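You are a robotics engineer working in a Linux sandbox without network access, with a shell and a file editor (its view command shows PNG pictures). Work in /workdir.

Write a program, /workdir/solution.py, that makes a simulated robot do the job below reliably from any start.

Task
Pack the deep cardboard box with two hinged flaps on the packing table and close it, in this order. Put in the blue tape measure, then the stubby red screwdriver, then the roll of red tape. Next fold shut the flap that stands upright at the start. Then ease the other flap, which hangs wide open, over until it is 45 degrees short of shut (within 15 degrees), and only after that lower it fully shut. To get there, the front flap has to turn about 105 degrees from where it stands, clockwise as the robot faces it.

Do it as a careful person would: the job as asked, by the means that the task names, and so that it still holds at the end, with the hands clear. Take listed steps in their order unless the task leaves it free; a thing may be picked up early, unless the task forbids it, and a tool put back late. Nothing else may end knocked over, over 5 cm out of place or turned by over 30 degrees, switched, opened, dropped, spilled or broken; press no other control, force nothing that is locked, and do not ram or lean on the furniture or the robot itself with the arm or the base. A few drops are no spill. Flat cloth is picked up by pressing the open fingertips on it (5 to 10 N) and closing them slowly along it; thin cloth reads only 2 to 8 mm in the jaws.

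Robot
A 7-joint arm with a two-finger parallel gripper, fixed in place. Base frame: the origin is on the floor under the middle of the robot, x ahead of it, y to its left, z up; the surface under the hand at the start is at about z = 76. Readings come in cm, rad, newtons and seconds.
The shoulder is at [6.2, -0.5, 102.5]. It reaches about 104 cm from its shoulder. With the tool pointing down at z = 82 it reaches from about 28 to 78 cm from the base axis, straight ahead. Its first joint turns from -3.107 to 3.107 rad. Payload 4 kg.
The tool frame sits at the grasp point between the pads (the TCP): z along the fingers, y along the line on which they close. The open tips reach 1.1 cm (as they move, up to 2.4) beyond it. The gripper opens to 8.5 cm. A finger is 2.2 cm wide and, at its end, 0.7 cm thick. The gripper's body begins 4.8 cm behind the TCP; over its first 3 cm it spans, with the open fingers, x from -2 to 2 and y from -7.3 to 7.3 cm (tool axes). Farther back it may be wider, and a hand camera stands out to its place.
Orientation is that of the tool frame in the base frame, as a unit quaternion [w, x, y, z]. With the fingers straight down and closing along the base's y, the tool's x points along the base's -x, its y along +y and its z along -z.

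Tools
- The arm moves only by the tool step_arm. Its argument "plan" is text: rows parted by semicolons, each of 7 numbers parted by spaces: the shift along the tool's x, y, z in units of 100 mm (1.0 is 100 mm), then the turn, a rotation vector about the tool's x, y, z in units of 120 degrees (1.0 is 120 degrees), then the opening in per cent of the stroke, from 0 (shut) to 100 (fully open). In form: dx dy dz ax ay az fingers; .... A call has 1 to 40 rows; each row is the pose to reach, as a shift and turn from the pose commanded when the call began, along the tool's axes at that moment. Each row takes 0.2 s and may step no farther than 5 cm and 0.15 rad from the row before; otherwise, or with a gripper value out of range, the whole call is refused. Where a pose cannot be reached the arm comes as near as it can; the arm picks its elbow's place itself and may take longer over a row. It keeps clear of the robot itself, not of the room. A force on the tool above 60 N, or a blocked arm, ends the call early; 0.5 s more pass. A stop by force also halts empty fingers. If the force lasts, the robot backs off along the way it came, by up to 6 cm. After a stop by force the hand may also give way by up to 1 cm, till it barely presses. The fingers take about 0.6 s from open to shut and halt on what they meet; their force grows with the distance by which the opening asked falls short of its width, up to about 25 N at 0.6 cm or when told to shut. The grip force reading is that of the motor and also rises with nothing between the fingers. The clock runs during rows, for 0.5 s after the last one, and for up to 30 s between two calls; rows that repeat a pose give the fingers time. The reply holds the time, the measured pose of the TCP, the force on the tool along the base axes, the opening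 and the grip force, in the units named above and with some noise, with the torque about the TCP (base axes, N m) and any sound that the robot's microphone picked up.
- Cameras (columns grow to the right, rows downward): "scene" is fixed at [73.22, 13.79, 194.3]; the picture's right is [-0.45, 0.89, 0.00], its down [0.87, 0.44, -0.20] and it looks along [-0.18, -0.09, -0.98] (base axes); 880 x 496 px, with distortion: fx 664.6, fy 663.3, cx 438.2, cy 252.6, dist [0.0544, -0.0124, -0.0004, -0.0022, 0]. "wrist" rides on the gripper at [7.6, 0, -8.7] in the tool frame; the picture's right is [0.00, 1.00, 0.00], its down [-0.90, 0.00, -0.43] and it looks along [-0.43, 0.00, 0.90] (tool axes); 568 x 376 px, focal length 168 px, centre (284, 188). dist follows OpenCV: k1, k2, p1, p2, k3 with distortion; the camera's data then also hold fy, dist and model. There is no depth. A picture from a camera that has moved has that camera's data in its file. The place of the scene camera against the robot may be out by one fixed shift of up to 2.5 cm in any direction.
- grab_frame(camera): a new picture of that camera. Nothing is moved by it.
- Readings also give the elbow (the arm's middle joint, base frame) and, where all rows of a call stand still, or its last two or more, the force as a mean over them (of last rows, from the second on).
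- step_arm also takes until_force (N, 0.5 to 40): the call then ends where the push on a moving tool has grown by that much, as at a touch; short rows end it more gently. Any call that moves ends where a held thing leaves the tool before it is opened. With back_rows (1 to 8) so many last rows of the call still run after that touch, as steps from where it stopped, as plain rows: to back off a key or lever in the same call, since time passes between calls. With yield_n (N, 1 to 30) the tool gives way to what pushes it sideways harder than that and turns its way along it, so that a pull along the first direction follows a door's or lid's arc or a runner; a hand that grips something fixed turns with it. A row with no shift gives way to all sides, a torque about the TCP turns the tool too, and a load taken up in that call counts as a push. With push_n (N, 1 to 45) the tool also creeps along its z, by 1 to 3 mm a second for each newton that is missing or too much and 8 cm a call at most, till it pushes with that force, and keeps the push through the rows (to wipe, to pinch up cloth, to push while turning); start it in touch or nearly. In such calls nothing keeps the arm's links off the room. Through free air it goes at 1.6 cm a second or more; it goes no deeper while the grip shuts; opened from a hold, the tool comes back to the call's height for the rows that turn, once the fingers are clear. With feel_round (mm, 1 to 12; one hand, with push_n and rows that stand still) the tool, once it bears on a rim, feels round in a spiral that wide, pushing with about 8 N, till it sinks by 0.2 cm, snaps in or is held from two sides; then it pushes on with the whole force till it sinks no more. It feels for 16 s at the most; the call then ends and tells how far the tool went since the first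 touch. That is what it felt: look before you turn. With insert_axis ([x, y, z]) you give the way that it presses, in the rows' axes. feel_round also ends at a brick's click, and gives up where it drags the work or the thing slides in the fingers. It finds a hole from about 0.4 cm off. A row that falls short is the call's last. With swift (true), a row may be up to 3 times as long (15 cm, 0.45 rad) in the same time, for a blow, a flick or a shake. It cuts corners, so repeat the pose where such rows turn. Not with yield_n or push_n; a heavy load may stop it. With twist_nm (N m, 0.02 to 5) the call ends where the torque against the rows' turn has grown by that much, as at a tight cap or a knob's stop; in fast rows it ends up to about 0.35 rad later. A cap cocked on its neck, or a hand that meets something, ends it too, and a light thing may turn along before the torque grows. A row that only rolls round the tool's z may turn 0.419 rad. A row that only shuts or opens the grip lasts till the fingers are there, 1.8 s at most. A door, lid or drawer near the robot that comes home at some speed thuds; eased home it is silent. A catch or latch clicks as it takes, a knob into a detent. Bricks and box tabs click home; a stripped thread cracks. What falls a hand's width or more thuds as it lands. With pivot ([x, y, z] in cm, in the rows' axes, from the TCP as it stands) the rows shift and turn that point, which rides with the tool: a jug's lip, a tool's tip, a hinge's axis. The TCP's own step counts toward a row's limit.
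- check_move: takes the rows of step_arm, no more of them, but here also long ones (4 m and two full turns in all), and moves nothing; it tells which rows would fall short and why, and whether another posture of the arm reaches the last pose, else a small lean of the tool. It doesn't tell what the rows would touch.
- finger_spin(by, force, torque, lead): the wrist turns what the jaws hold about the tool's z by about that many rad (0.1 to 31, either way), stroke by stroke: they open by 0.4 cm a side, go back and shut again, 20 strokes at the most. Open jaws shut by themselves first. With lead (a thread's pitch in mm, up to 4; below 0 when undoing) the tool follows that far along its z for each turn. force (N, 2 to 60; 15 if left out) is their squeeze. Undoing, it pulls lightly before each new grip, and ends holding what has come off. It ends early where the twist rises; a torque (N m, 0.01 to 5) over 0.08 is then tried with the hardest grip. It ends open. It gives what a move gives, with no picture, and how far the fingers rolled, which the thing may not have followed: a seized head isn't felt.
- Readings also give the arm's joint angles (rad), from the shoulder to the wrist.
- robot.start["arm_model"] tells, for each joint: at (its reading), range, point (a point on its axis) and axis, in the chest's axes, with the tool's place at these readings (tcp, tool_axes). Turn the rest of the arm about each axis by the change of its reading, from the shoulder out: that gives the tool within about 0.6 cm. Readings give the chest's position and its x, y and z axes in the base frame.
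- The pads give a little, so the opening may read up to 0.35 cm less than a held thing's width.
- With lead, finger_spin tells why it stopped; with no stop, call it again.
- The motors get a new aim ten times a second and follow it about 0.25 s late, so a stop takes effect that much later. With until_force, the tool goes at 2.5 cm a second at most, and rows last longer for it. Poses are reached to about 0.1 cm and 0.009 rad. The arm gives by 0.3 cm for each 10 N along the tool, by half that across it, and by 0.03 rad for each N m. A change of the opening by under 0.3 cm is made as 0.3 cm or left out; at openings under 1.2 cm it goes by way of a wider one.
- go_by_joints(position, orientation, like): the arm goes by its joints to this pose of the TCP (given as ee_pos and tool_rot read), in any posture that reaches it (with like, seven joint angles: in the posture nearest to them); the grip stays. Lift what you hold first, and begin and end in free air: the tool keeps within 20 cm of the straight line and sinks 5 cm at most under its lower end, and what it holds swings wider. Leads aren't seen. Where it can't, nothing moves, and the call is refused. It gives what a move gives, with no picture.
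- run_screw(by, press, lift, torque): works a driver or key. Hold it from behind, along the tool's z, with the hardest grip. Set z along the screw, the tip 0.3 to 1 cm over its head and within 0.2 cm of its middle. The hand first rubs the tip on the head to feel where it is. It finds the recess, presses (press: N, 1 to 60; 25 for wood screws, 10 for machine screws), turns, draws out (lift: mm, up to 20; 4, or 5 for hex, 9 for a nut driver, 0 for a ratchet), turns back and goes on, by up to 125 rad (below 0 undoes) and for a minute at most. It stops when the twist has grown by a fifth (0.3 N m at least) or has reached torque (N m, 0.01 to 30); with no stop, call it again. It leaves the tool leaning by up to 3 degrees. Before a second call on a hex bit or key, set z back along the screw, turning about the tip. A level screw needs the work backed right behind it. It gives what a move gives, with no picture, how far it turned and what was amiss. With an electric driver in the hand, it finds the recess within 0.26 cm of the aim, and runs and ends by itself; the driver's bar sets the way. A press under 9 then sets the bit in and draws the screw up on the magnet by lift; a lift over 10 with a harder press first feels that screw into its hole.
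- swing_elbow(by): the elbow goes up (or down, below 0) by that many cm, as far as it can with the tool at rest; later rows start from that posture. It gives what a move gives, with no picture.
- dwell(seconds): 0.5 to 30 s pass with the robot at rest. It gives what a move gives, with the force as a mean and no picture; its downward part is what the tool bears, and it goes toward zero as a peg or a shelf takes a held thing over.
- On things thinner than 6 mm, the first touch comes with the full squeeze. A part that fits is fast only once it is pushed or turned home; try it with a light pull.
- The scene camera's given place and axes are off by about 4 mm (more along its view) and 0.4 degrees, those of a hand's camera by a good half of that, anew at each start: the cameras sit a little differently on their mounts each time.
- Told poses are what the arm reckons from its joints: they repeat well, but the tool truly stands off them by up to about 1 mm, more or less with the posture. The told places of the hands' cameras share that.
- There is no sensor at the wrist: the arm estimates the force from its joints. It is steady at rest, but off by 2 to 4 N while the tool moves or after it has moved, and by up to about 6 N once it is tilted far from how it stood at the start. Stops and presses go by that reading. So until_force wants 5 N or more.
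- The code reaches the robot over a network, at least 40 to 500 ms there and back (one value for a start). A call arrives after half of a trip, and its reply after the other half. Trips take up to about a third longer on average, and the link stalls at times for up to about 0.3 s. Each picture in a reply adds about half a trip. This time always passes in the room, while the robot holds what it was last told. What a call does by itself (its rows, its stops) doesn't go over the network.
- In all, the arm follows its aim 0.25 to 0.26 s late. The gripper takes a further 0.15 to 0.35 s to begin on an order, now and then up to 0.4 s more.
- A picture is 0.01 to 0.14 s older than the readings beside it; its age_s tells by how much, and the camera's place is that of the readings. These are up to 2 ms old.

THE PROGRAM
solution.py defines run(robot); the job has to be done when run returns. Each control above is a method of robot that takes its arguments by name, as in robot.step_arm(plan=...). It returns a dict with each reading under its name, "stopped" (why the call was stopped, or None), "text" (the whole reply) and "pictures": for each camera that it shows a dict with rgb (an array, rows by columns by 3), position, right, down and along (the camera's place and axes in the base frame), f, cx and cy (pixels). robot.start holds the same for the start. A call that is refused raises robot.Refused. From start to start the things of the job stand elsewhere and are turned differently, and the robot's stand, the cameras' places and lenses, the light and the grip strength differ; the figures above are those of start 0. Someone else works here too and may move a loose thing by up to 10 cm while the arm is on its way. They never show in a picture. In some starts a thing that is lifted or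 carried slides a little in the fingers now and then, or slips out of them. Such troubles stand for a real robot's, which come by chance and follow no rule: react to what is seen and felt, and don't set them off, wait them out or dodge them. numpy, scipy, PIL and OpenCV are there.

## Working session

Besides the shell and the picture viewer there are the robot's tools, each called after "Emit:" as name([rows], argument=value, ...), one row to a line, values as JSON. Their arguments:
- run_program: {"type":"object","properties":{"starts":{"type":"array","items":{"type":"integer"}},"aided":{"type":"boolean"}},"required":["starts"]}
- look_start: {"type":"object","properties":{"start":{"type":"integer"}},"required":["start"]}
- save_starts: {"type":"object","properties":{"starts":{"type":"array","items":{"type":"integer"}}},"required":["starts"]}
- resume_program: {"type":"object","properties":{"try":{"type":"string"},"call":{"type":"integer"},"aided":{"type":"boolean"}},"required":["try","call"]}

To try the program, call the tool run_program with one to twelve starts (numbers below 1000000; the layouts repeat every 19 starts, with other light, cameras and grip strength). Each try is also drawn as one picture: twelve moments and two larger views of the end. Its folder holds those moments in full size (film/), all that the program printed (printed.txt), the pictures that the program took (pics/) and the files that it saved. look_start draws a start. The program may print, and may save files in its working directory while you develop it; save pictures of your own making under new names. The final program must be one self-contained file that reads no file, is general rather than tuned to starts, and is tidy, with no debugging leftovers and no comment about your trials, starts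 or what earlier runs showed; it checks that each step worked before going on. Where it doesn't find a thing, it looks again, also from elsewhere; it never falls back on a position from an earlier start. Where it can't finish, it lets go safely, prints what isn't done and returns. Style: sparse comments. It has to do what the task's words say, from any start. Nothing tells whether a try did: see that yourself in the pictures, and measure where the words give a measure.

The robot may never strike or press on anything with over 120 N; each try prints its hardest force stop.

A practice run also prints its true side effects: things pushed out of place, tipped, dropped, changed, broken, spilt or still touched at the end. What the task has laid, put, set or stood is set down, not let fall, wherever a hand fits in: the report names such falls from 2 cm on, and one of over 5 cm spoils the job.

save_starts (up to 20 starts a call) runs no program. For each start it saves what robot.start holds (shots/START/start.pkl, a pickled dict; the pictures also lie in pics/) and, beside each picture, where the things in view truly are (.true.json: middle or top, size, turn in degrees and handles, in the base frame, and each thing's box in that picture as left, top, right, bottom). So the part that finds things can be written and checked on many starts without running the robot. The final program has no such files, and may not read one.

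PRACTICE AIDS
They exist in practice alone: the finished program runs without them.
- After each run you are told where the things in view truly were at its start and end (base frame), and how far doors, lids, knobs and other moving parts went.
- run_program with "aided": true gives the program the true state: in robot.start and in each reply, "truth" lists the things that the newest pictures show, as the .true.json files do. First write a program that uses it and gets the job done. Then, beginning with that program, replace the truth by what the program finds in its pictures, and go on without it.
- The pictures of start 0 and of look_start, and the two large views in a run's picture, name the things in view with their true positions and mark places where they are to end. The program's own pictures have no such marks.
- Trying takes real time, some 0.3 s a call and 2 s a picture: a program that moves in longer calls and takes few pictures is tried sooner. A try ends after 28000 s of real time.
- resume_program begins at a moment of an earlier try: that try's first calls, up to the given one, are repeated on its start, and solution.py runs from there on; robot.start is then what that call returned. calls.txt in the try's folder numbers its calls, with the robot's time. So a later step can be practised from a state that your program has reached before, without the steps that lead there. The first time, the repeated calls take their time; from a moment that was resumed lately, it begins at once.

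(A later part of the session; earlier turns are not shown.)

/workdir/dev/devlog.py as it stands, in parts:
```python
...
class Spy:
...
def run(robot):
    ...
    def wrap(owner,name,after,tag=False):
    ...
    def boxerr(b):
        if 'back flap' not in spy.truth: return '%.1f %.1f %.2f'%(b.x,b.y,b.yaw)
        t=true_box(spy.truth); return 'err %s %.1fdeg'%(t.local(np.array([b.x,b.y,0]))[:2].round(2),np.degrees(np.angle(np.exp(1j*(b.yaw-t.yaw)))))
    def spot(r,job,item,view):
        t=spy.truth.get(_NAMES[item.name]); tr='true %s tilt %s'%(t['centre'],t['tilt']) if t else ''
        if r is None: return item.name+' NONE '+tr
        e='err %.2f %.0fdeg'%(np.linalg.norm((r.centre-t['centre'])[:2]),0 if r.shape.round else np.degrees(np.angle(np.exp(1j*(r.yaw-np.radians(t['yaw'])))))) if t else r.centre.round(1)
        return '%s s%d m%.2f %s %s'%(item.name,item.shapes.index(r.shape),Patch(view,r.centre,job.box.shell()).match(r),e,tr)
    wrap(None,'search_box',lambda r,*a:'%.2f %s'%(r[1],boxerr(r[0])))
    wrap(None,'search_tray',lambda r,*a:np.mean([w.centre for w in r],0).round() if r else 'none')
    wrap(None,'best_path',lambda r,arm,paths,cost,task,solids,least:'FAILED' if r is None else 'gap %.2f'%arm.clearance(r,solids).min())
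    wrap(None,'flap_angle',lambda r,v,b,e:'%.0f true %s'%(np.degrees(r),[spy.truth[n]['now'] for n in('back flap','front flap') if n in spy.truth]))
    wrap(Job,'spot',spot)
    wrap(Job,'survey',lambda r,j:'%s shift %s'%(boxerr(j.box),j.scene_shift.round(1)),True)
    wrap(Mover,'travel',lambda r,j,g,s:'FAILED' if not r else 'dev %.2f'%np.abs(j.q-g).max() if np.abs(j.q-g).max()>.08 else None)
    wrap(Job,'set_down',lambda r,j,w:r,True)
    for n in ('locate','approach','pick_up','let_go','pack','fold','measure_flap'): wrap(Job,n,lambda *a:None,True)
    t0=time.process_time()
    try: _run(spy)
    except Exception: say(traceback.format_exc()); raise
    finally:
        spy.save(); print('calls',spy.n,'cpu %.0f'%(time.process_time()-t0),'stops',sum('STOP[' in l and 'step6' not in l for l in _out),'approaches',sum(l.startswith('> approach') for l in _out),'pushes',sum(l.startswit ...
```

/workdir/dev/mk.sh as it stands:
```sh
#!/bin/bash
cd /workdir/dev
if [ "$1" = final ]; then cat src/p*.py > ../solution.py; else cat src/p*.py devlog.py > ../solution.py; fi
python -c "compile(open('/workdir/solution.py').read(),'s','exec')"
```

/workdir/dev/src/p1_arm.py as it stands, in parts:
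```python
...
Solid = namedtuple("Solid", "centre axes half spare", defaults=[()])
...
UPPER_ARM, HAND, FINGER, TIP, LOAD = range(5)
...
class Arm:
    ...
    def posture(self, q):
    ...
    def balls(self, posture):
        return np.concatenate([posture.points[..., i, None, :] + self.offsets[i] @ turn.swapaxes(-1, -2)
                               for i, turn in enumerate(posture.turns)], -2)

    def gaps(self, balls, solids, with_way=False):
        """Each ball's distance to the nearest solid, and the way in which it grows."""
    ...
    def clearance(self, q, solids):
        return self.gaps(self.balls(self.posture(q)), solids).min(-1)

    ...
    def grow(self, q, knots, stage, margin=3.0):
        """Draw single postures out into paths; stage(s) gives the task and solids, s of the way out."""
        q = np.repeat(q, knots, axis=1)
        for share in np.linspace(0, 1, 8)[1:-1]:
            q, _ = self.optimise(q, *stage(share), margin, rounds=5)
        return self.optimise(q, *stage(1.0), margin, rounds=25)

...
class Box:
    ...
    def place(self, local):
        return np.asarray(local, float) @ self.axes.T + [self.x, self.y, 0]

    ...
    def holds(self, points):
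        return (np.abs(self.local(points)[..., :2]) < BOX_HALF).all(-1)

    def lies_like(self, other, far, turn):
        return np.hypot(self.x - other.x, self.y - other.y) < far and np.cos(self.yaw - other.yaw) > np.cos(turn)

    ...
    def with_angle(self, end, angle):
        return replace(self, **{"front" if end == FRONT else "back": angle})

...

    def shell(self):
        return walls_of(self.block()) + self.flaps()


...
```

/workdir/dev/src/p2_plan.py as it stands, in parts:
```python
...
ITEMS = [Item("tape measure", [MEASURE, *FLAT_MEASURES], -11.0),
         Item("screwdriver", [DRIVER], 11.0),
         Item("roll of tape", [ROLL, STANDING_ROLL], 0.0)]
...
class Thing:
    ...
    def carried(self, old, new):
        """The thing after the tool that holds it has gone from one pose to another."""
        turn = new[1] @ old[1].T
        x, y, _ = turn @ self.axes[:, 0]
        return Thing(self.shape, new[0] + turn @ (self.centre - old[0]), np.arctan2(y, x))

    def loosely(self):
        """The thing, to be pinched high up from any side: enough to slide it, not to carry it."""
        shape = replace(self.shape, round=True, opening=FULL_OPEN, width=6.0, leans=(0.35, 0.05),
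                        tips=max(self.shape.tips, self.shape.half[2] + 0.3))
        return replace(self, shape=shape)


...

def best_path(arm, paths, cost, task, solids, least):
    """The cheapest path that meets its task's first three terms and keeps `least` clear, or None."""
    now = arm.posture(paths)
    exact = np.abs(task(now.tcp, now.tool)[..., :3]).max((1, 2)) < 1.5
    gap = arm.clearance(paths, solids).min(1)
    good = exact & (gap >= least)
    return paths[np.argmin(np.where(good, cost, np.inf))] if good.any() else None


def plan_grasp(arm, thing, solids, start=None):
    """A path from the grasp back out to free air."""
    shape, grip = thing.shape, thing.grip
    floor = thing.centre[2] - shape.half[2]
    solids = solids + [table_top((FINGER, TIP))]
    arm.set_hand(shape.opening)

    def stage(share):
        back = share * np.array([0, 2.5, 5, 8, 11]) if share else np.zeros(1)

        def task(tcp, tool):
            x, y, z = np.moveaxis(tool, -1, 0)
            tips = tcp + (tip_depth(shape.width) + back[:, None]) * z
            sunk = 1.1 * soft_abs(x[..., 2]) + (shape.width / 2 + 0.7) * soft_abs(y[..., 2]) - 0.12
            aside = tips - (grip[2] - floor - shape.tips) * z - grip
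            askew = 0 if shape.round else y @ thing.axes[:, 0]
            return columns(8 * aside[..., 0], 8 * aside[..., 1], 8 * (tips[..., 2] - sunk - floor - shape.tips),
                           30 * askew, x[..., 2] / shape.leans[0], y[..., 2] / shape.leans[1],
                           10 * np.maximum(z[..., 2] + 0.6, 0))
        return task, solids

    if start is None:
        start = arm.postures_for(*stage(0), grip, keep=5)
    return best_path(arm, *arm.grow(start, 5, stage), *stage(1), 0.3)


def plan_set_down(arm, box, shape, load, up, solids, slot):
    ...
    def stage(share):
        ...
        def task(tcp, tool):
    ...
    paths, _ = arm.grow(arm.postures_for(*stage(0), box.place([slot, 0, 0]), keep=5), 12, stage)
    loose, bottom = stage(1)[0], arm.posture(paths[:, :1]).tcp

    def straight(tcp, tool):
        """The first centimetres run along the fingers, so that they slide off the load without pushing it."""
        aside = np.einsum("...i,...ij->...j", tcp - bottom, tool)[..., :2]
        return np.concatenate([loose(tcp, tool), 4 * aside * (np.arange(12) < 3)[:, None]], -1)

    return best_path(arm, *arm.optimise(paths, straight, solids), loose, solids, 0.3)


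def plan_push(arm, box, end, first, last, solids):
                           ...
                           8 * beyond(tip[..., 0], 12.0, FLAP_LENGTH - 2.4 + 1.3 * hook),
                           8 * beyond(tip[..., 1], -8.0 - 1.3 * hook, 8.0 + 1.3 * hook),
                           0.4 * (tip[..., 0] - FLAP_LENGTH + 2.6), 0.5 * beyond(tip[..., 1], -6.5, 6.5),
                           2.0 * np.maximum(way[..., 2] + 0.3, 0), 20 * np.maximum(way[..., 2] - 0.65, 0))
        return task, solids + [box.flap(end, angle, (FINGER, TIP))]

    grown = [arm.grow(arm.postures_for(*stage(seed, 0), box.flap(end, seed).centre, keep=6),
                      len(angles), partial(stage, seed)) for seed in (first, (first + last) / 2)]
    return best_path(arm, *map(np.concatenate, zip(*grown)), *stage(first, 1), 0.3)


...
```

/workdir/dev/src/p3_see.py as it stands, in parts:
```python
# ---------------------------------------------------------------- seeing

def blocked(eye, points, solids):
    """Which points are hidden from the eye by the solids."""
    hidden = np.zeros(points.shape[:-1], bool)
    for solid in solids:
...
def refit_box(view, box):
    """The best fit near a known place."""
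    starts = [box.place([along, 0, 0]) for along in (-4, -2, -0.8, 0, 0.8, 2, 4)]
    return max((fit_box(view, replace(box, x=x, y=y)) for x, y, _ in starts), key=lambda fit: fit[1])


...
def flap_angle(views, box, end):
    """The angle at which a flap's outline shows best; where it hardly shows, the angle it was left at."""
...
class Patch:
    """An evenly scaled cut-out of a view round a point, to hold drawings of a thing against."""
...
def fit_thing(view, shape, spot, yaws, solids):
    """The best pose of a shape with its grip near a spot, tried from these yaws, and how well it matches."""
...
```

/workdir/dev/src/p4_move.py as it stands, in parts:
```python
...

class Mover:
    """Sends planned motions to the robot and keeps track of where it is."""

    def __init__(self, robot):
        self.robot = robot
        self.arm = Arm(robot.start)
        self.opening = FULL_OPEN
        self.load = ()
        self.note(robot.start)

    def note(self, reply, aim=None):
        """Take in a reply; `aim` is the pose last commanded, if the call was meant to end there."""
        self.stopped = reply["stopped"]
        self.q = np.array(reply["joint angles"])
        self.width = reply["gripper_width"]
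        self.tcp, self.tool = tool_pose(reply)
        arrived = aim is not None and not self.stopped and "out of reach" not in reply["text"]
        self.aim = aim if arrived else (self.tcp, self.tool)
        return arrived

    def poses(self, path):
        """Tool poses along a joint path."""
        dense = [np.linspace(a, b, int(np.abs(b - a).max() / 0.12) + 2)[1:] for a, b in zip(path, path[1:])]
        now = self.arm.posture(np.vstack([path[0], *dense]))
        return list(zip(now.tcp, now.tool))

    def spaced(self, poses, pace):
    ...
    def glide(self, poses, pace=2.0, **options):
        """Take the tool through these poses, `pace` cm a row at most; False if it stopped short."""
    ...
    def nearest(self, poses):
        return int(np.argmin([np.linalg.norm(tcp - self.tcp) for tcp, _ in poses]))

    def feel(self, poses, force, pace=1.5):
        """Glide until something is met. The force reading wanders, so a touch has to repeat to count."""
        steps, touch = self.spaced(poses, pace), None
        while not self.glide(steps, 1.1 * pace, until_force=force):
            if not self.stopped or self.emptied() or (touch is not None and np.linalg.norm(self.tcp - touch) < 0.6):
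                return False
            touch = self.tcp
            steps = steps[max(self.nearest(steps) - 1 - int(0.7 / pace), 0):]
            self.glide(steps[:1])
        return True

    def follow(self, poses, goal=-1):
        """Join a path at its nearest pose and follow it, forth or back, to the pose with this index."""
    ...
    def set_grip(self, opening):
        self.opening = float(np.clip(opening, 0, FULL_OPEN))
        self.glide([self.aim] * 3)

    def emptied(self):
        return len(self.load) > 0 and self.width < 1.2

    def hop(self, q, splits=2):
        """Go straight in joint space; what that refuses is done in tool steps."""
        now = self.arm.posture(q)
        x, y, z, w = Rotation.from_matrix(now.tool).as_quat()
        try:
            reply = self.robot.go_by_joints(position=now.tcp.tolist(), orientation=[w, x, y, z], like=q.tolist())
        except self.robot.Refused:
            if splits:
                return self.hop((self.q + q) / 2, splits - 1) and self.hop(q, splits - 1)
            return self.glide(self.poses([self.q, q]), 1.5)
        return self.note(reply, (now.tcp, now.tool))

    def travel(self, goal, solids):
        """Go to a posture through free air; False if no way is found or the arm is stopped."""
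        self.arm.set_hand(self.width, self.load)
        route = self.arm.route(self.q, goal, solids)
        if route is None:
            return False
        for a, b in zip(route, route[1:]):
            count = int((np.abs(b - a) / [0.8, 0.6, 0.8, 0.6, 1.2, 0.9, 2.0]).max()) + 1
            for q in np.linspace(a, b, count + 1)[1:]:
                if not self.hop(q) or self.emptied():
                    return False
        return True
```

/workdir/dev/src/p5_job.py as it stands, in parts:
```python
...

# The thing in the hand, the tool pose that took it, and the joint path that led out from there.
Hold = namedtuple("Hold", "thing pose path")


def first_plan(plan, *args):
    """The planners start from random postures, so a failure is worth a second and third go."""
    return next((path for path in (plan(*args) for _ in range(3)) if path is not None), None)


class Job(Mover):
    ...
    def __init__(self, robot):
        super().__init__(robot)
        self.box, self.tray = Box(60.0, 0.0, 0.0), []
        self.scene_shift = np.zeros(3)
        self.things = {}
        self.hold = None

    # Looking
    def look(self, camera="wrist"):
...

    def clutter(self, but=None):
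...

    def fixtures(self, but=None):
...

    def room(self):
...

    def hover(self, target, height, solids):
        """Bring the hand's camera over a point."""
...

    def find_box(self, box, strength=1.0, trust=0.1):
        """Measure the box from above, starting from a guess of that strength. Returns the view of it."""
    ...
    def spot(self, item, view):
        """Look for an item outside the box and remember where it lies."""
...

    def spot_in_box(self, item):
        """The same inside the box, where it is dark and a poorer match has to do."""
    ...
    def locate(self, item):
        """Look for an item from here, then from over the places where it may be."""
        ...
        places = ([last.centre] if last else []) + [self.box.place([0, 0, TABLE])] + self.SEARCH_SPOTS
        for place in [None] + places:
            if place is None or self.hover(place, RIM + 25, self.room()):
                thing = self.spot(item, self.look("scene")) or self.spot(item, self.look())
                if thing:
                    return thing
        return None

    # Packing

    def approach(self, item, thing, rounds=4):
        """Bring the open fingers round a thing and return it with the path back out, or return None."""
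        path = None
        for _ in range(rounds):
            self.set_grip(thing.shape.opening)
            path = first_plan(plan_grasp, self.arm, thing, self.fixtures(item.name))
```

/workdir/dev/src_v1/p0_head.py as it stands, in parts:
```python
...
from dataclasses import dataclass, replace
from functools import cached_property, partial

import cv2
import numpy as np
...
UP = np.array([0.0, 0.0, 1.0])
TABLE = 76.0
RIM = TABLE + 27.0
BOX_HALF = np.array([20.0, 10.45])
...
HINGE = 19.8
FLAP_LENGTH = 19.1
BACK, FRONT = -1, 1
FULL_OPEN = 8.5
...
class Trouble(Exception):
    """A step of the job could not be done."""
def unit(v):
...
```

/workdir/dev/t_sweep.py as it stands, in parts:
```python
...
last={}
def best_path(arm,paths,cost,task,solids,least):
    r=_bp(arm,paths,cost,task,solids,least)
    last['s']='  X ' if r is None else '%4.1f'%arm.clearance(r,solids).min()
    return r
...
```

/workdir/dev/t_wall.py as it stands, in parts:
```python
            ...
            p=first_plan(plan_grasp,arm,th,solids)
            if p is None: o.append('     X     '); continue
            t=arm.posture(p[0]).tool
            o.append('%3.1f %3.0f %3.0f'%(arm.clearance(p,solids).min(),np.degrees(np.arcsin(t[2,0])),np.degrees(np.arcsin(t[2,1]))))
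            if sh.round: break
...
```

```bash
cd /workdir/dev; export OMP_NUM_THREADS=1; python - <<'E'
s=open('src/p0_head.py').read()
s=s.replace("from functools import cached_property, partial\n","from functools import cached_property, partial\nfrom itertools import cycle\n")
open('src/p0_head.py','w').write(s)

s=open('src/p1_arm.py').read()
s=s.replace('''    def shell(self):
''','''    def over_front_flap(self):
        """Where a load should not be carried."""
        centre = self.place([HINGE + FLAP_LENGTH / 2 + 1, 0, RIM + 40])
        return Solid(centre, self.axes, np.array([FLAP_LENGTH / 2, BOX_HALF[1], 40]), (UPPER_ARM, HAND, FINGER, TIP))

    def shell(self):
''')
open('src/p1_arm.py','w').write(s)

s=open('src/p2_plan.py').read()
a=s.index("def best_path("); b=s.index("def plan_grasp(")
s=s[:a]+'''def best_path(arm, paths, cost, task, solids, limits=(1.5, 1.5, 1.5)):
    """The cheapest path that is clear and whose first task terms keep within their limits, or None."""
    now = arm.posture(paths)
    exact = (np.abs(task(now.tcp, now.tool)[..., :len(limits)]) < limits).all((1, 2))
    good = exact & (arm.clearance(paths, solids).min(1) >= 0.3)
    return paths[np.argmin(np.where(good, cost, np.inf))] if good.any() else None


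'''+s[b:]
s=s.replace("*arm.grow(start, 5, stage), *stage(1), 0.3)","*arm.grow(start, 5, stage), *stage(1), (1.5, 1.5, 1.5, 5.0, 2.5, 2.5))")
s=s.replace("loose, solids, 0.3)","loose, solids)").replace("*stage(first, 1), 0.3)","*stage(first, 1))")
open('src/p2_plan.py','w').write(s)

s=open('src/p3_see.py').read()
s=s.replace('''# ---------------------------------------------------------------- seeing
''','''# ---------------------------------------------------------------- seeing

BOX_SHOWS = 0.35  # the least edge strength at which a fit of the box is believed

''')
open('src/p3_see.py','w').write(s)

s=open('src/p4_move.py').read()
s=s.replace('''class Mover:
''','''# The thing in the hand, the tool pose that took it, and the joint path that led out from there.
Hold = namedtuple("Hold", "thing pose path")


class Mover:
''')
s=s.replace('''        self.load = ()
        self.note(robot.start)
''','''        self.hold = self.released = None
        self.note(robot.start)

    @property
    def load(self):
        return self.hold.thing.load(*self.hold.pose) if self.hold else ()

    def release(self):
        """Note that the held thing is out of the hand, and the place under where it left."""
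        thing = self.hold.thing.carried(self.hold.pose, (self.tcp, self.tool))
        self.hold, self.released = None, replace(thing, centre=np.r_[thing.centre[:2], TABLE + thing.shape.half[2]])
''')
s=s.replace('''        arrived = aim is not None''','''        if self.hold and self.width < 1.2:
            self.release()
        arrived = aim is not None''')
s=s.replace('''        steps, touch = self.spaced(poses, pace), None
''','''        steps, touch, hold = self.spaced(poses, pace), None, self.hold
''')
s=s.replace('''            if not self.stopped or self.emptied() or (touch is not None and np.linalg.norm(self.tcp - touch) < 0.6):
''','''            again = touch is not None and np.linalg.norm(self.tcp - touch) < 0.6
            if again or not self.stopped or self.hold is not hold:
''')
a=s.index("    def emptied("); b=s.index("    def hop(")
s=s[:a]+s[b:]
s=s.replace("                if not self.hop(q) or self.emptied():","                if not self.hop(q):")
open('src/p4_move.py','w').write(s)

s=open('src/p5_job.py').read()
s=s.replace('''# The thing in the hand, the tool pose that took it, and the joint path that led out from there.
Hold = namedtuple("Hold", "thing pose path")


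''','').replace("        self.hold = None\n","")
s=s[:s.index("    # Packing")]+'''    # Packing

    def approach(self, item, thing, loosely=False):
        """Bring the open fingers round a thing. Returns the path back out, or None, and the thing as last seen."""
        def plan(thing, start=None):
            return plan_grasp(self.arm, thing.loosely() if loosely else thing, self.fixtures(item.name), start)

        path = first_plan(plan, thing)
        if path is None:
            if loosely:
                self.hover(thing.centre, RIM + 10, self.room())
            else:
                self.slide_clear(item, thing)
            return None, self.spot(item, self.look())
        self.set_grip(FULL_OPEN if loosely else thing.shape.opening)
        if not self.travel(path[-1], self.room()):
            return None, None
        view = self.look()
        seen = {other.name: self.spot(other, view) for other in ITEMS}[item.name]
        path = plan(seen, path[None, :1]) if seen and seen.lies_like(thing, 3.0, 0.3) else None
        if path is None:
            return None, seen
        way_out = self.poses(path)
        if self.feel(way_out[::-1], 10):
            thing, match = fit_thing(self.look(), seen.shape, seen.grip, [seen.yaw], self.box.shell())
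            if match > seen.shape.least_match - 0.05 and thing.lies_like(seen, 0.8, 0.2):
                return path, seen
        self.follow(way_out)
        return None, self.spot(item, self.look())

    def slide_clear(self, item, thing):
        """Draw a thing along the table, away from a wall that leaves no room to grasp it."""
        path, _ = self.approach(item, thing, loosely=True)
        if path is None:
            return
        self.set_grip(0)
        _, away = self.arm.gaps(self.arm.balls(self.arm.posture(self.q)), self.fixtures(item.name), with_way=True)
        tcp, tool = self.aim
        self.feel([(tcp + 7 * unit(away[self.arm.part == TIP].sum(0) * [1, 1, 0]), tool)], 10, pace=0.6)
        self.set_grip(FULL_OPEN)
        self.follow([(at + self.tcp - tcp, axes) for at, axes in self.poses(path)])

    def way_in(self, item):
        return first_plan(plan_set_down, self.arm, self.box, self.hold.thing.shape, self.load, self.hold.pose[1][2],
                          self.clutter(), item.slot)

    def pick_up(self, item, thing):
        """Grasp and lift. Returns the path into the box, or None, and the thing as last seen."""
        way_out, thing = self.approach(item, thing)
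        if way_out is None:
            return None, thing
        self.set_grip(0)
        path = None
        if abs(self.width - thing.shape.width) < 0.6:
            self.hold = Hold(self.things.pop(item.name), (self.tcp, self.tool), way_out)
            path = self.way_in(item)
        if path is None:
            self.hold = None
            self.set_grip(thing.shape.opening)
        self.follow(self.poses(way_out))
        return path, self.spot(item, self.look()) if path is None else thing

    def carry(self, goal):
        """Take the load to a posture; False if it did not get there."""
        for solids in (self.room() + [self.box.over_front_flap()], self.room()):
            if self.hold and self.travel(goal, solids):
                return bool(self.hold)
        return False

    def set_down(self, way_out):
        """Lower the load along a path until it bears, and let go if that is near the path's end."""
        tcp, tool = way_out[0]
        low = [pose for pose in way_out if pose[0][2] < tcp[2] + 4]
        if self.feel(way_out[len(low):][::-1], 15) and self.hold:
            self.feel(low[::-1] + [(tcp - 1.5 * UP, tool)], 6, pace=0.3)
        if self.hold and self.tcp[2] < tcp[2] + 3.5:
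            self.release()
            self.set_grip(self.width + 1.2)

    def put_in(self, item, path):
        """Carry the load to the box, see that the box is still there, and set it down; True if it is seen inside."""
        if not self.carry(path[-1]):
            return False
        box, strength = refit_box(self.look(), self.box)
        if strength < BOX_SHOWS or not box.lies_like(self.box, 1.5, 0.05):
            self.find_box(self.box)
            path = self.way_in(item) if self.hold else None
            if path is None or not self.carry(path[-1]):
                return False
        way_out = self.poses(path)
        self.set_down(way_out)
        inside = not self.hold and self.box.holds(self.released.centre)
        if inside:
            self.follow(way_out, self.nearest(way_out[:1] + way_out[1:]) * 0 + int(0.4 * len(way_out)))
            inside = self.spot_in_box(item)
        self.follow(way_out)
        return bool(inside)

    def let_go(self):
        """Put back what the hand still holds."""
        if self.hold:
            path = self.hold.path
            if self.carry(path[-1]):
                self.set_down(self.poses(path))
                self.follow(self.poses(path))

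    def fell_in(self, item):
        """Whether a thing that left the hand and is nowhere on the table lies in the box."""
        for along in (0, -12, 12):
            if self.hover(self.box.place([along, 0, TABLE]), RIM + 18, self.room()) and self.spot_in_box(item):
                return True
        self.things[item.name] = self.released
        return self.box.holds(self.released.centre)

    def pack(self, item):
        thing = self.released = None
        for _ in range(16):
            thing = thing or self.locate(item)
            if not thing:
                if self.released and self.fell_in(item):
                    return
                raise Trouble(f"the {item.name} was not found")
            path, thing = self.pick_up(item, thing)
            if path is not None:
                if self.put_in(item, path):
                    return
                self.let_go()
                if self.hold:
                    break
                self.things[item.name], thing = self.released, None
        raise Trouble(f"the {item.name} could not be put in the box")

    # Closing

    def measure_flap(self, end):
        angle = flap_angle([self.find_box(self.box), self.look("scene")], self.box, end)
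        self.box = self.box.with_angle(end, angle)
        return angle

    def fold(self, end, degrees, tolerance):
        """Push a flap over to an angle, slowly at the end, and see that it stays there."""
        goal = np.radians(degrees)
        self.set_grip(0)
        for _ in range(4):
            first = self.box.angle(end)
            path = first_plan(plan_push, self.arm, self.box, end, first + 0.05, goal, self.clutter())
            if path is not None and self.travel(path[0], self.room()):
                if self.glide(self.poses(path[:-3]), 1.2) and self.glide(self.poses(path[-4:-2]), 0.15):
                    self.box = self.box.with_angle(end, goal)
                    self.follow(self.poses(path[-3:]))
                else:
                    self.glide([(self.tcp + 8 * UP, self.tool)])
            if self.measure_flap(end) < goal + np.radians(tolerance):
                return
        raise Trouble("the flap would not stay where it was pushed")


def run(robot):
    job = Job(robot)
    steps = [("find the box", job.survey),
             *[(f"put in the {item.name}", partial(job.pack, item)) for item in ITEMS],
             ("shut the upright flap", partial(job.fold, BACK, 0, 5)),
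             ("ease the other flap to 45 degrees", partial(job.fold, FRONT, 45, 10)),
             ("shut the other flap", partial(job.fold, FRONT, 0, 5))]
    for count, (_, step) in enumerate(steps):
        try:
            step()
        except (Trouble, robot.Refused) as trouble:
            print(f"Stopped: {trouble}. Not done: {', '.join(name for name, _ in steps[count:])}.")
            with suppress(Trouble, robot.Refused):
                job.let_go()
            return
    print("The box is packed and shut.")
'''
s=s.replace("self.follow(way_out, self.nearest(way_out[:1] + way_out[1:]) * 0 + int(0.4 * len(way_out)))","self.follow(way_out, int(0.4 * len(way_out)))")
open('src/p5_job.py','w').write(s)

s=open('devlog.py').read()
s=s.replace("lambda r,arm,paths,cost,task,solids,least:","lambda r,arm,paths,cost,task,solids,*a:")
s=s.replace("    def spot(r,job,item,view):","    def spot(r,job,item,view=None):")
s=s.replace("Patch(view,r.centre,job.box.shell()).match(r),e,tr)","Patch(view or _last[0],r.centre,job.box.shell()).match(r),e,tr)")
s=s.replace("    wrap(Job,'spot',spot)\n","""    wrap(Job,'spot',spot); wrap(Job,'spot_in_box',spot); _last=[None]
    wrap(Job,'look',lambda r,*a:_last.__setitem__(0,r))
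    wrap(None,'refit_box',lambda r,*a:'%.2f %s'%(r[1],boxerr(r[0])) if spy.tag.startswith('put_in') else None)
    wrap(None,'fit_thing',lambda r,v,sh,sp,yaws,so:'at grasp m%.2f moved %.2f'%(r[1],np.linalg.norm(r[0].grip-sp)) if len(yaws)==1 else None)
""")
s=s.replace("wrap(Job,'set_down',lambda r,j,w:r,True)","wrap(Job,'put_in',lambda r,*a:r,True); wrap(Job,'fell_in',lambda r,*a:r,True)")
s=s.replace("('locate','approach','pick_up','let_go','pack','fold','measure_flap'): wrap(Job,n,lambda *a:None,True)","('locate','approach','pick_up','let_go','pack','fold','measure_flap','set_down','slide_clear','find_box'): wrap(Job,n,lambda *a,**k:None,True)")
open('devlog.py','w').write(s)
E
./mk.sh; sed -i 's/def best_path(arm,paths,cost,task,solids,least):/def best_path(arm,paths,cost,task,solids,*least):/; s/_bp(arm,paths,cost,task,solids,least)/_bp(arm,paths,cost,task,solids,*least)/' t_*.py; python - <<'E'
s=open('/workdir/dev/t_wall.py').read()
s=s.replace("if p is None: o.append('     X     '); continue","""c=' '
            if p is None: p=first_plan(plan_grasp,arm,th.loosely(),solids); c='L'
            if p is None: o.append('      X     '); continue""").replace("o.append('%3.1f %3.0f %3.0f'%(","o.append(c+'%3.1f %3.0f %3.0f'%(")
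open('/workdir/dev/t_wall.py','w').write(s)
E
(python t_wall.py 0 MFR   > /tmp/o1 &  python t_wall.py 1 DS > /tmp/o2; wait); cat /tmp/o1 /tmp/o2
```

```text
M 0.1 L1.4 -30   0|L1.9 -26  -0|L2.0 -24   0| 0.8 -33   9| 1.5 -23   2| 2.1 -22   0| 2.1 -22   2| 0.8 -35  -6|L2.0 -25   0
M 1.0 L2.0 -24  -0|L2.0 -22  -0| 0.8  28 -23| 1.5 -24   4| 2.0 -17   3| 2.2 -18   1| 2.1 -18  -1| 1.5 -23  -5| 0.6 -27 -32
M 2.0 L2.0 -20  -0| 1.0  17 -31| 1.5  27 -13| 1.8 -15   3| 2.1 -13   1| 2.2 -13   1| 2.2 -13   1| 1.8 -15  -2| 1.2 -23 -22
M 3.5  1.6  -2  27| 1.5  17 -17| 1.7 -16   5| 2.3  -7   1| 2.3  -6   1| 2.4  -6  -0| 2.4  -6   0| 2.3  -6  -1| 1.6  19  10
M 5.0  1.8   0 -16| 1.9  10  -8| 2.3  -5   1| 2.6   0  -0| 2.6  -0  -0| 2.6   0  -0| 2.7  -0   0| 2.6  -0   0| 2.1  -9  -4
F 0.1 L2.0 -21  -0|L2.0 -21  -0|L2.0 -21   0| 0.3 -39   1| 1.1 -25   0| 1.9 -23   0| 1.9 -23  -0| 0.3 -39  -1|L2.0 -21   0
F 1.0 L2.1 -17  -0|L2.1 -17  -0|L2.1 -17   0| 1.1 -28   1| 1.9 -19   0| 2.0 -18  -0| 1.9 -18   0| 1.1 -28  -1|L2.1 -17  -0
F 2.0 L2.1 -12   0|L2.1 -13  -0| 1.0  40  -2| 1.5 -18   0| 2.0 -14   0| 2.1 -13  -0| 2.1 -14  -0| 1.5 -18  -1| 0.6 -43  -4
F 3.5 L2.3  -6  -0| 0.8 -39   4| 1.3 -19   1| 2.1  -7   0| 2.2  -7   0| 2.3  -7  -0| 2.3  -7  -0| 2.1  -7  -0| 1.0  29   2
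F 5.0  1.2   0  -5| 1.3  15  -2| 1.9  -5   0| 2.6   1  -0| 2.6  -0  -0| 2.6   0   0| 2.6   0  -0| 2.6   1   0| 1.6 -10  -1
R 0.1  1.9 -23  -0
R 1.0  1.9 -18  -0
R 2.0  2.0 -14  -0
R 3.5  2.1  -7   0
R 5.0  2.6   0  -0
D 0.1 L1.4 -29   0|L1.6 -28  -0|L1.8 -26   0|L2.0 -25  -0| 0.5 -30   2| 1.3 -27   2| 2.4  -5   0| 2.2  -9  -1|L2.0 -19   0
D 1.0 L2.0 -24   0|L2.0 -23   0|L2.0 -22   0| 0.6 -34   3| 1.4 -23   1| 2.0 -22  -1| 2.6  -1   0| 2.3  -4  -0| 1.0  41  11
D 2.0 L2.0 -20  -0|L2.1 -18  -0| 0.7  44  -7| 1.4 -23   2| 1.9 -18   1| 2.1 -18   0| 3.0   2  -0| 2.6   0   0| 1.2  29   7
D 3.5 L2.1 -13  -0| 1.0  27 -15| 1.3  24  -4| 2.0 -11   1| 2.1 -10   1| 2.2 -11   0| 4.5   2   0| 3.8   2   0| 1.8 -13  -3
D 5.0  1.4  -1 -14| 1.5  17  -7| 2.0 -10   2| 2.3  -3   0| 2.3  -4   0| 2.4  -4   0| 5.9   2   0| 5.3   2   0| 2.3  -2  -0
S 0.1 L1.0 -36   0|L1.5 -29   0|L2.0 -25   0| 0.5 -38   6| 1.2 -25   2| 2.0 -23   1| 2.0 -23   1| 0.5 -40  -6|L1.7 -27   0
S 1.0 L1.6 -28  -0|L2.0 -24   0| 0.6 -37  23| 1.3 -27   4| 2.0 -19   2| 2.1 -19   2| 2.1 -19  -1| 1.3 -27  -4|L2.0 -22   0
S 2.0 L2.0 -23   0|L2.1 -20   0| 1.3  29 -14| 1.8 -17   3| 2.1 -14   1| 2.2 -14   0| 2.2 -14  -0| 1.8 -17  -3| 1.0 -27 -25
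S 3.5  1.3  -2  32| 1.4  17 -20| 1.7 -17   7| 2.2  -8   2| 2.2  -8   1| 2.4  -8  -0| 2.4  -8   0| 2.2  -8  -2| 1.5  21  12
S 5.0  1.7  -0 -19| 1.8  12 -10| 2.2  -7   3| 2.5  -1  -0| 2.5  -1   1| 2.6  -1   0| 2.6  -1  -0| 2.5  -1  -0| 2.0 -11  -6
```

```bash
cd /workdir/dev; python - <<'E'
s=open('src/p2_plan.py').read()
s=s.replace("def best_path(arm, paths, cost, task, solids, limits=(1.5, 1.5, 1.5)):","def best_path(arm, paths, cost, task, solids, least=0.3, limits=(1.5, 1.5, 1.5)):")
s=s.replace("The cheapest path that is clear and whose","The cheapest path that keeps `least` clear and whose").replace(".min(1) >= 0.3)",".min(1) >= least)")
s=s.replace("*stage(1), (1.5, 1.5, 1.5, 5.0, 2.5, 2.5))","*stage(1), 0.8, (1.5, 1.5, 1.5, 5.0, 2.5, 2.5))")
open('src/p2_plan.py','w').write(s)
E
./mk.sh
```

```text
(no output)
```

Emit:
run_program(starts=[11,12,13,14,15,16,17,18,1,4], aided=true)

```text
start 11: the program ran to its end; ended at 311 s after 118 calls; force stops 0; side effects: none; picture: runs/014_start11/film.png
truly, at the start (base frame, cm): tape measure middle [49.6, 17.0, 79.3], turned 90.0 degrees; open cardboard box middle [84.6, -10.0, 89.5], turned 174.0 degrees; stubby screwdriver middle [40.4, 25.0, 77.6], turned 81.0 degrees; insulating tape middle [47.3, -12.3, 76.9], turned -17.0 degrees; back flap middle [82.7, -29.7, 112.6], turned to 90.0 degrees (shut 0.0, open 170.0); front flap middle [87.3, 18.1, 107.9], turned to 150.3 degrees (shut 0.0, open 170.0)
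truly, at the end (base frame, cm): tape measure middle [87.1, -18.7, 79.7], turned -93.0 degrees; open cardboard box middle [84.6, -10.0, 89.5], turned 174.0 degrees; insulating tape middle [87.0, -10.3, 77.3], turned -76.0 degrees; back flap middle [83.6, -20.3, 103.2], turned to 0.2 degrees (shut 0.0, open 170.0); front flap middle [85.6, 0.1, 103.2], turned to 0.4 degrees (shut 0.0, open 170.0)
truly, parts that move: back flap turns from 0 (shut) to 170 (open) degrees: 90 at the start, 0.2 to 90 on the way, 0.2 at the end; front flap turns from 0 (shut) to 170 (open) degrees: 150.3 at the start, 0.4 to 150.9 on the way, 0.4 at the end
The box is packed and shut.
calls 118 cpu 34 stops 0 approaches 3 pushes 3

start 12: the program ran to its end; ended at 310 s after 123 calls; force stops 0; side effects: none; picture: runs/014_start12/film.png
truly, at the start (base frame, cm): tape measure middle [30.1, 40.2, 79.3], turned 53.0 degrees; open cardboard box middle [75.7, 6.5, 89.5], turned -176.0 degrees; stubby screwdriver middle [40.4, 24.8, 77.6], turned 112.0 degrees; insulating tape middle [55.9, 12.5, 76.9], turned 149.0 degrees; back flap middle [77.2, -13.3, 112.6], turned to 90.0 degrees (shut 0.0, open 170.0); front flap middle [73.5, 34.6, 107.9], turned to 150.3 degrees (shut 0.0, open 170.0)
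truly, at the end (base frame, cm): open cardboard box middle [75.7, 6.5, 89.5], turned -176.0 degrees; insulating tape middle [74.1, 6.0, 77.3], turned -44.0 degrees; back flap middle [76.5, -3.8, 103.1], turned to -0.0 degrees (shut 0.0, open 170.0); front flap middle [74.9, 16.6, 103.3], turned to 0.8 degrees (shut 0.0, open 170.0)
truly, parts that move: back flap turns from 0 (shut) to 170 (open) degrees: 90 at the start, -0 to 90 on the way, -0 at the end; front flap turns from 0 (shut) to 170 (open) degrees: 150.3 at the start, 0.8 to 150.7 on the way, 0.8 at the end
The box is packed and shut.
calls 123 cpu 40 stops 0 approaches 4 pushes 3

start 13: the program ran to its end; ended at 330 s after 123 calls; force stops 0; side effects: none; picture: runs/014_start13/film.png
truly, at the start (base frame, cm): tape measure middle [45.5, 66.0, 79.3], turned -158.0 degrees; open cardboard box middle [58.6, 22.8, 89.5], turned -90.0 degrees; stubby screwdriver middle [42.1, 52.7, 77.6], turned -104.0 degrees; insulating tape middle [33.3, 44.8, 76.9], turned 44.0 degrees; back flap middle [78.4, 23.0, 112.6], turned to 90.0 degrees (shut 0.0, open 170.0); front flap middle [30.4, 22.6, 107.9], turned to 150.3 degrees (shut 0.0, open 170.0)
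truly, at the end (base frame, cm): open cardboard box middle [58.6, 22.8, 89.5], turned -90.0 degrees; insulating tape middle [58.3, 22.5, 77.3], turned 15.0 degrees; back flap middle [68.9, 22.9, 103.2], turned to 0.4 degrees (shut 0.0, open 170.0); front flap middle [48.5, 22.8, 103.2], turned to 0.4 degrees (shut 0.0, open 170.0)
truly, parts that move: back flap turns from 0 (shut) to 170 (open) degrees: 90 at the start, 0.4 to 90 on the way, 0.4 at the end; front flap turns from 0 (shut) to 170 (open) degrees: 150.3 at the start, 0.4 to 150.8 on the way, 0.4 at the end
The box is packed and shut.
calls 123 cpu 39 stops 0 approaches 3 pushes 3

start 14: the program ran to its end; ended at 307 s after 124 calls; force stops 0; side effects: none; picture: runs/014_start14/film.png
truly, at the start (base frame, cm): tape measure middle [38.0, 69.3, 79.3], turned -2.0 degrees; open cardboard box middle [50.8, 36.2, 89.5], turned -31.0 degrees; stubby screwdriver middle [25.6, 56.7, 77.6], turned -82.0 degrees; insulating tape middle [8.0, 60.4, 76.9], turned -91.0 degrees; back flap middle [60.9, 53.2, 112.6], turned to 90.0 degrees (shut 0.0, open 170.0); front flap middle [36.3, 12.0, 107.9], turned to 150.3 degrees (shut 0.0, open 170.0)
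truly, at the end (base frame, cm): open cardboard box middle [50.8, 36.2, 89.5], turned -31.0 degrees; insulating tape middle [48.9, 36.9, 77.3], turned 120.0 degrees; back flap middle [56.1, 45.1, 103.1], turned to -0.0 degrees (shut 0.0, open 170.0); front flap middle [45.6, 27.5, 103.2], turned to 0.2 degrees (shut 0.0, open 170.0)
truly, parts that move: back flap turns from 0 (shut) to 170 (open) degrees: 90 at the start, -0 to 90 on the way, -0 at the end; front flap turns from 0 (shut) to 170 (open) degrees: 150.3 at the start, 0.2 to 150.8 on the way, 0.2 at the end
The box is packed and shut.
calls 124 cpu 35 stops 0 approaches 4 pushes 3

start 15: the program ran to its end; ended at 301 s after 127 calls; force stops 0; side effects: none; picture: runs/014_start15/film.png
truly, at the start (base frame, cm): tape measure middle [46.3, 29.4, 79.3], turned -154.0 degrees; open cardboard box middle [77.7, 16.5, 89.5], turned 173.0 degrees; stubby screwdriver middle [50.4, -1.5, 77.6], turned 160.0 degrees; insulating tape middle [56.9, -20.1, 76.9], turned 41.0 degrees; back flap middle [75.4, -3.2, 112.6], turned to 90.0 degrees (shut 0.0, open 170.0); front flap middle [81.0, 44.5, 107.9], turned to 150.3 degrees (shut 0.0, open 170.0)
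truly, at the end (base frame, cm): open cardboard box middle [77.7, 16.5, 89.5], turned 173.0 degrees; insulating tape middle [75.8, 16.5, 77.3], turned 92.0 degrees; back flap middle [76.5, 6.3, 103.2], turned to 0.2 degrees (shut 0.0, open 170.0); front flap middle [78.9, 26.6, 103.2], turned to 0.7 degrees (shut 0.0, open 170.0)
truly, parts that move: back flap turns from 0 (shut) to 170 (open) degrees: 90 at the start, 0.2 to 90 on the way, 0.2 at the end; front flap turns from 0 (shut) to 170 (open) degrees: 150.3 at the start, 0.7 to 150.8 on the way, 0.7 at the end
The box is packed and shut.
calls 127 cpu 44 stops 0 approaches 4 pushes 3

start 16: the program ran to its end; ended at 315 s after 121 calls; force stops 0; side effects: none; picture: runs/014_start16/film.png
truly, at the start (base frame, cm): tape measure middle [35.9, -22.8, 79.3], turned 119.0 degrees; open cardboard box middle [71.7, -18.5, 89.5], turned 137.0 degrees; stubby screwdriver middle [34.0, -5.0, 77.6], turned -160.0 degrees; insulating tape middle [30.8, -33.9, 76.9], turned 88.0 degrees; back flap middle [58.2, -33.0, 112.6], turned to 90.0 degrees (shut 0.0, open 170.0); front flap middle [90.9, 2.1, 107.9], turned to 150.3 degrees (shut 0.0, open 170.0)
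truly, at the end (base frame, cm): open cardboard box middle [71.7, -18.5, 89.5], turned 137.0 degrees; insulating tape middle [70.8, -17.7, 77.3], turned 143.0 degrees; back flap middle [64.7, -26.1, 103.1], turned to 0.0 degrees (shut 0.0, open 170.0); front flap middle [78.6, -11.1, 103.2], turned to 0.7 degrees (shut 0.0, open 170.0)
truly, parts that move: back flap turns from 0 (shut) to 170 (open) degrees: 90 at the start, 0 to 90 on the way, 0 at the end; front flap turns from 0 (shut) to 170 (open) degrees: 150.3 at the start, 0.7 to 150.8 on the way, 0.7 at the end
The box is packed and shut.
calls 121 cpu 44 stops 0 approaches 3 pushes 3

start 17: the program ran to its end; ended at 351 s after 122 calls; force stops 0; side effects: none; picture: runs/014_start17/film.png
truly, at the start (base frame, cm): tape measure middle [55.7, 29.9, 79.3], turned -80.0 degrees; open cardboard box middle [77.7, -19.1, 89.5], turned -172.0 degrees; stubby screwdriver middle [35.5, 22.9, 77.6], turned 120.0 degrees; insulating tape middle [42.4, -26.7, 76.9], turned 62.0 degrees; back flap middle [80.6, -38.7, 112.6], turned to 90.0 degrees (shut 0.0, open 170.0); front flap middle [73.6, 8.8, 107.9], turned to 150.3 degrees (shut 0.0, open 170.0)
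truly, at the end (base frame, cm): open cardboard box middle [77.7, -19.1, 89.5], turned -172.0 degrees; back flap middle [79.2, -29.3, 103.1], turned to -0.0 degrees (shut 0.0, open 170.0); front flap middle [76.2, -9.1, 103.1], turned to 0.0 degrees (shut 0.0, open 170.0)
truly, parts that move: back flap turns from 0 (shut) to 170 (open) degrees: 90 at the start, -0 to 90 on the way, -0 at the end; front flap turns from 0 (shut) to 170 (open) degrees: 150.3 at the start, 0 to 150.8 on the way, 0 at the end
The box is packed and shut.
calls 122 cpu 38 stops 0 approaches 3 pushes 3

start 18: the program ran to its end; ended at 322 s after 135 calls; force stops 0; side effects: carton was pushed out of place; picture: runs/014_start18/film.png
truly, at the start (base frame, cm): tape measure middle [45.2, 25.0, 79.3], turned -73.0 degrees; open cardboard box middle [74.1, 5.7, 89.5], turned 171.0 degrees; stubby screwdriver middle [48.0, 1.6, 77.6], turned 99.0 degrees; insulating tape middle [46.3, -17.3, 76.9], turned 120.0 degrees; back flap middle [70.8, -13.8, 112.6], turned to 90.0 degrees (shut 0.0, open 170.0); front flap middle [78.8, 33.5, 107.9], turned to 150.3 degrees (shut 0.0, open 170.0)
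truly, at the end (base frame, cm): tape measure middle [78.7, 14.2, 79.7], turned -159.0 degrees; open cardboard box middle [80.9, 1.0, 89.5], turned -174.0 degrees; stubby screwdriver middle [78.9, 18.7, 78.1], turned -178.0 degrees; insulating tape middle [72.4, 16.6, 77.3], turned -170.0 degrees; back flap middle [81.9, -9.3, 103.1], turned to -0.0 degrees (shut 0.0, open 170.0); front flap middle [78.1, 30.2, 104.8], turned to 170.0 degrees (shut 0.0, open 170.0)
truly, parts that move: back flap turns from 0 (shut) to 170 (open) degrees: 90 at the start, 0 to 90 on the way, -0 at the end; front flap turns from 0 (shut) to 170 (open) degrees: 150.3 at the start, 150.3 to 170 on the way, 170 at the end
Stopped: the flap would not stay where it was pushed. Not done: ease the other flap to 45 degrees, shut the other flap.
calls 135 cpu 42 stops 0 approaches 3 pushes 5

start 1: the program ran to its end; ended at 335 s after 134 calls; force stops 0; side effects: none; picture: runs/014_start1/film.png
truly, at the start (base frame, cm): tape measure middle [73.2, 24.8, 79.3], turned -36.0 degrees; open cardboard box middle [45.9, -15.3, 89.5], turned -5.0 degrees; stubby screwdriver middle [71.2, 5.4, 77.6], turned 11.0 degrees; insulating tape middle [55.9, 23.8, 76.9], turned -93.0 degrees; back flap middle [47.8, 4.4, 112.6], turned to 90.0 degrees (shut 0.0, open 170.0); front flap middle [43.2, -43.4, 107.9], turned to 150.3 degrees (shut 0.0, open 170.0)
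truly, at the end (base frame, cm): open cardboard box middle [45.9, -15.3, 89.5], turned -5.0 degrees; stubby screwdriver middle [44.7, -25.9, 78.1], turned -35.0 degrees; insulating tape middle [44.6, -15.6, 77.3], turned -175.0 degrees; back flap middle [46.9, -5.1, 103.1], turned to -0.0 degrees (shut 0.0, open 170.0); front flap middle [44.9, -25.4, 103.3], turned to 0.7 degrees (shut 0.0, open 170.0)
truly, parts that move: back flap turns from 0 (shut) to 170 (open) degrees: 90 at the start, 0 to 90 on the way, -0 at the end; front flap turns from 0 (shut) to 170 (open) degrees: 150.3 at the start, 0.7 to 150.7 on the way, 0.7 at the end
The box is packed and shut.
calls 134 cpu 46 stops 0 approaches 4 pushes 3

start 4: the program ran to its end; ended at 293 s after 120 calls; force stops 0; side effects: none; picture: runs/014_start4/film.png
truly, at the start (base frame, cm): tape measure middle [50.0, 31.6, 79.3], turned 71.0 degrees; open cardboard box middle [77.0, -6.4, 89.5], turned -46.0 degrees; stubby screwdriver middle [48.4, -5.2, 77.6], turned -94.0 degrees; insulating tape middle [48.3, 6.7, 76.9], turned -35.0 degrees; back flap middle [91.3, 7.3, 112.6], turned to 90.0 degrees (shut 0.0, open 170.0); front flap middle [56.6, -25.9, 107.9], turned to 150.3 degrees (shut 0.0, open 170.0)
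truly, at the end (base frame, cm): open cardboard box middle [77.0, -6.4, 89.5], turned -46.0 degrees; insulating tape middle [76.3, -6.0, 77.3], turned -34.0 degrees; back flap middle [84.4, 0.7, 103.1], turned to -0.0 degrees (shut 0.0, open 170.0); front flap middle [69.7, -13.4, 103.1], turned to -0.0 degrees (shut 0.0, open 170.0)
truly, parts that move: back flap turns from 0 (shut) to 170 (open) degrees: 90 at the start, -0 to 90 on the way, -0 at the end; front flap turns from 0 (shut) to 170 (open) degrees: 150.3 at the start, -0 to 150.8 on the way, -0 at the end
The box is packed and shut.
calls 120 cpu 36 stops 0 approaches 3 pushes 3
```

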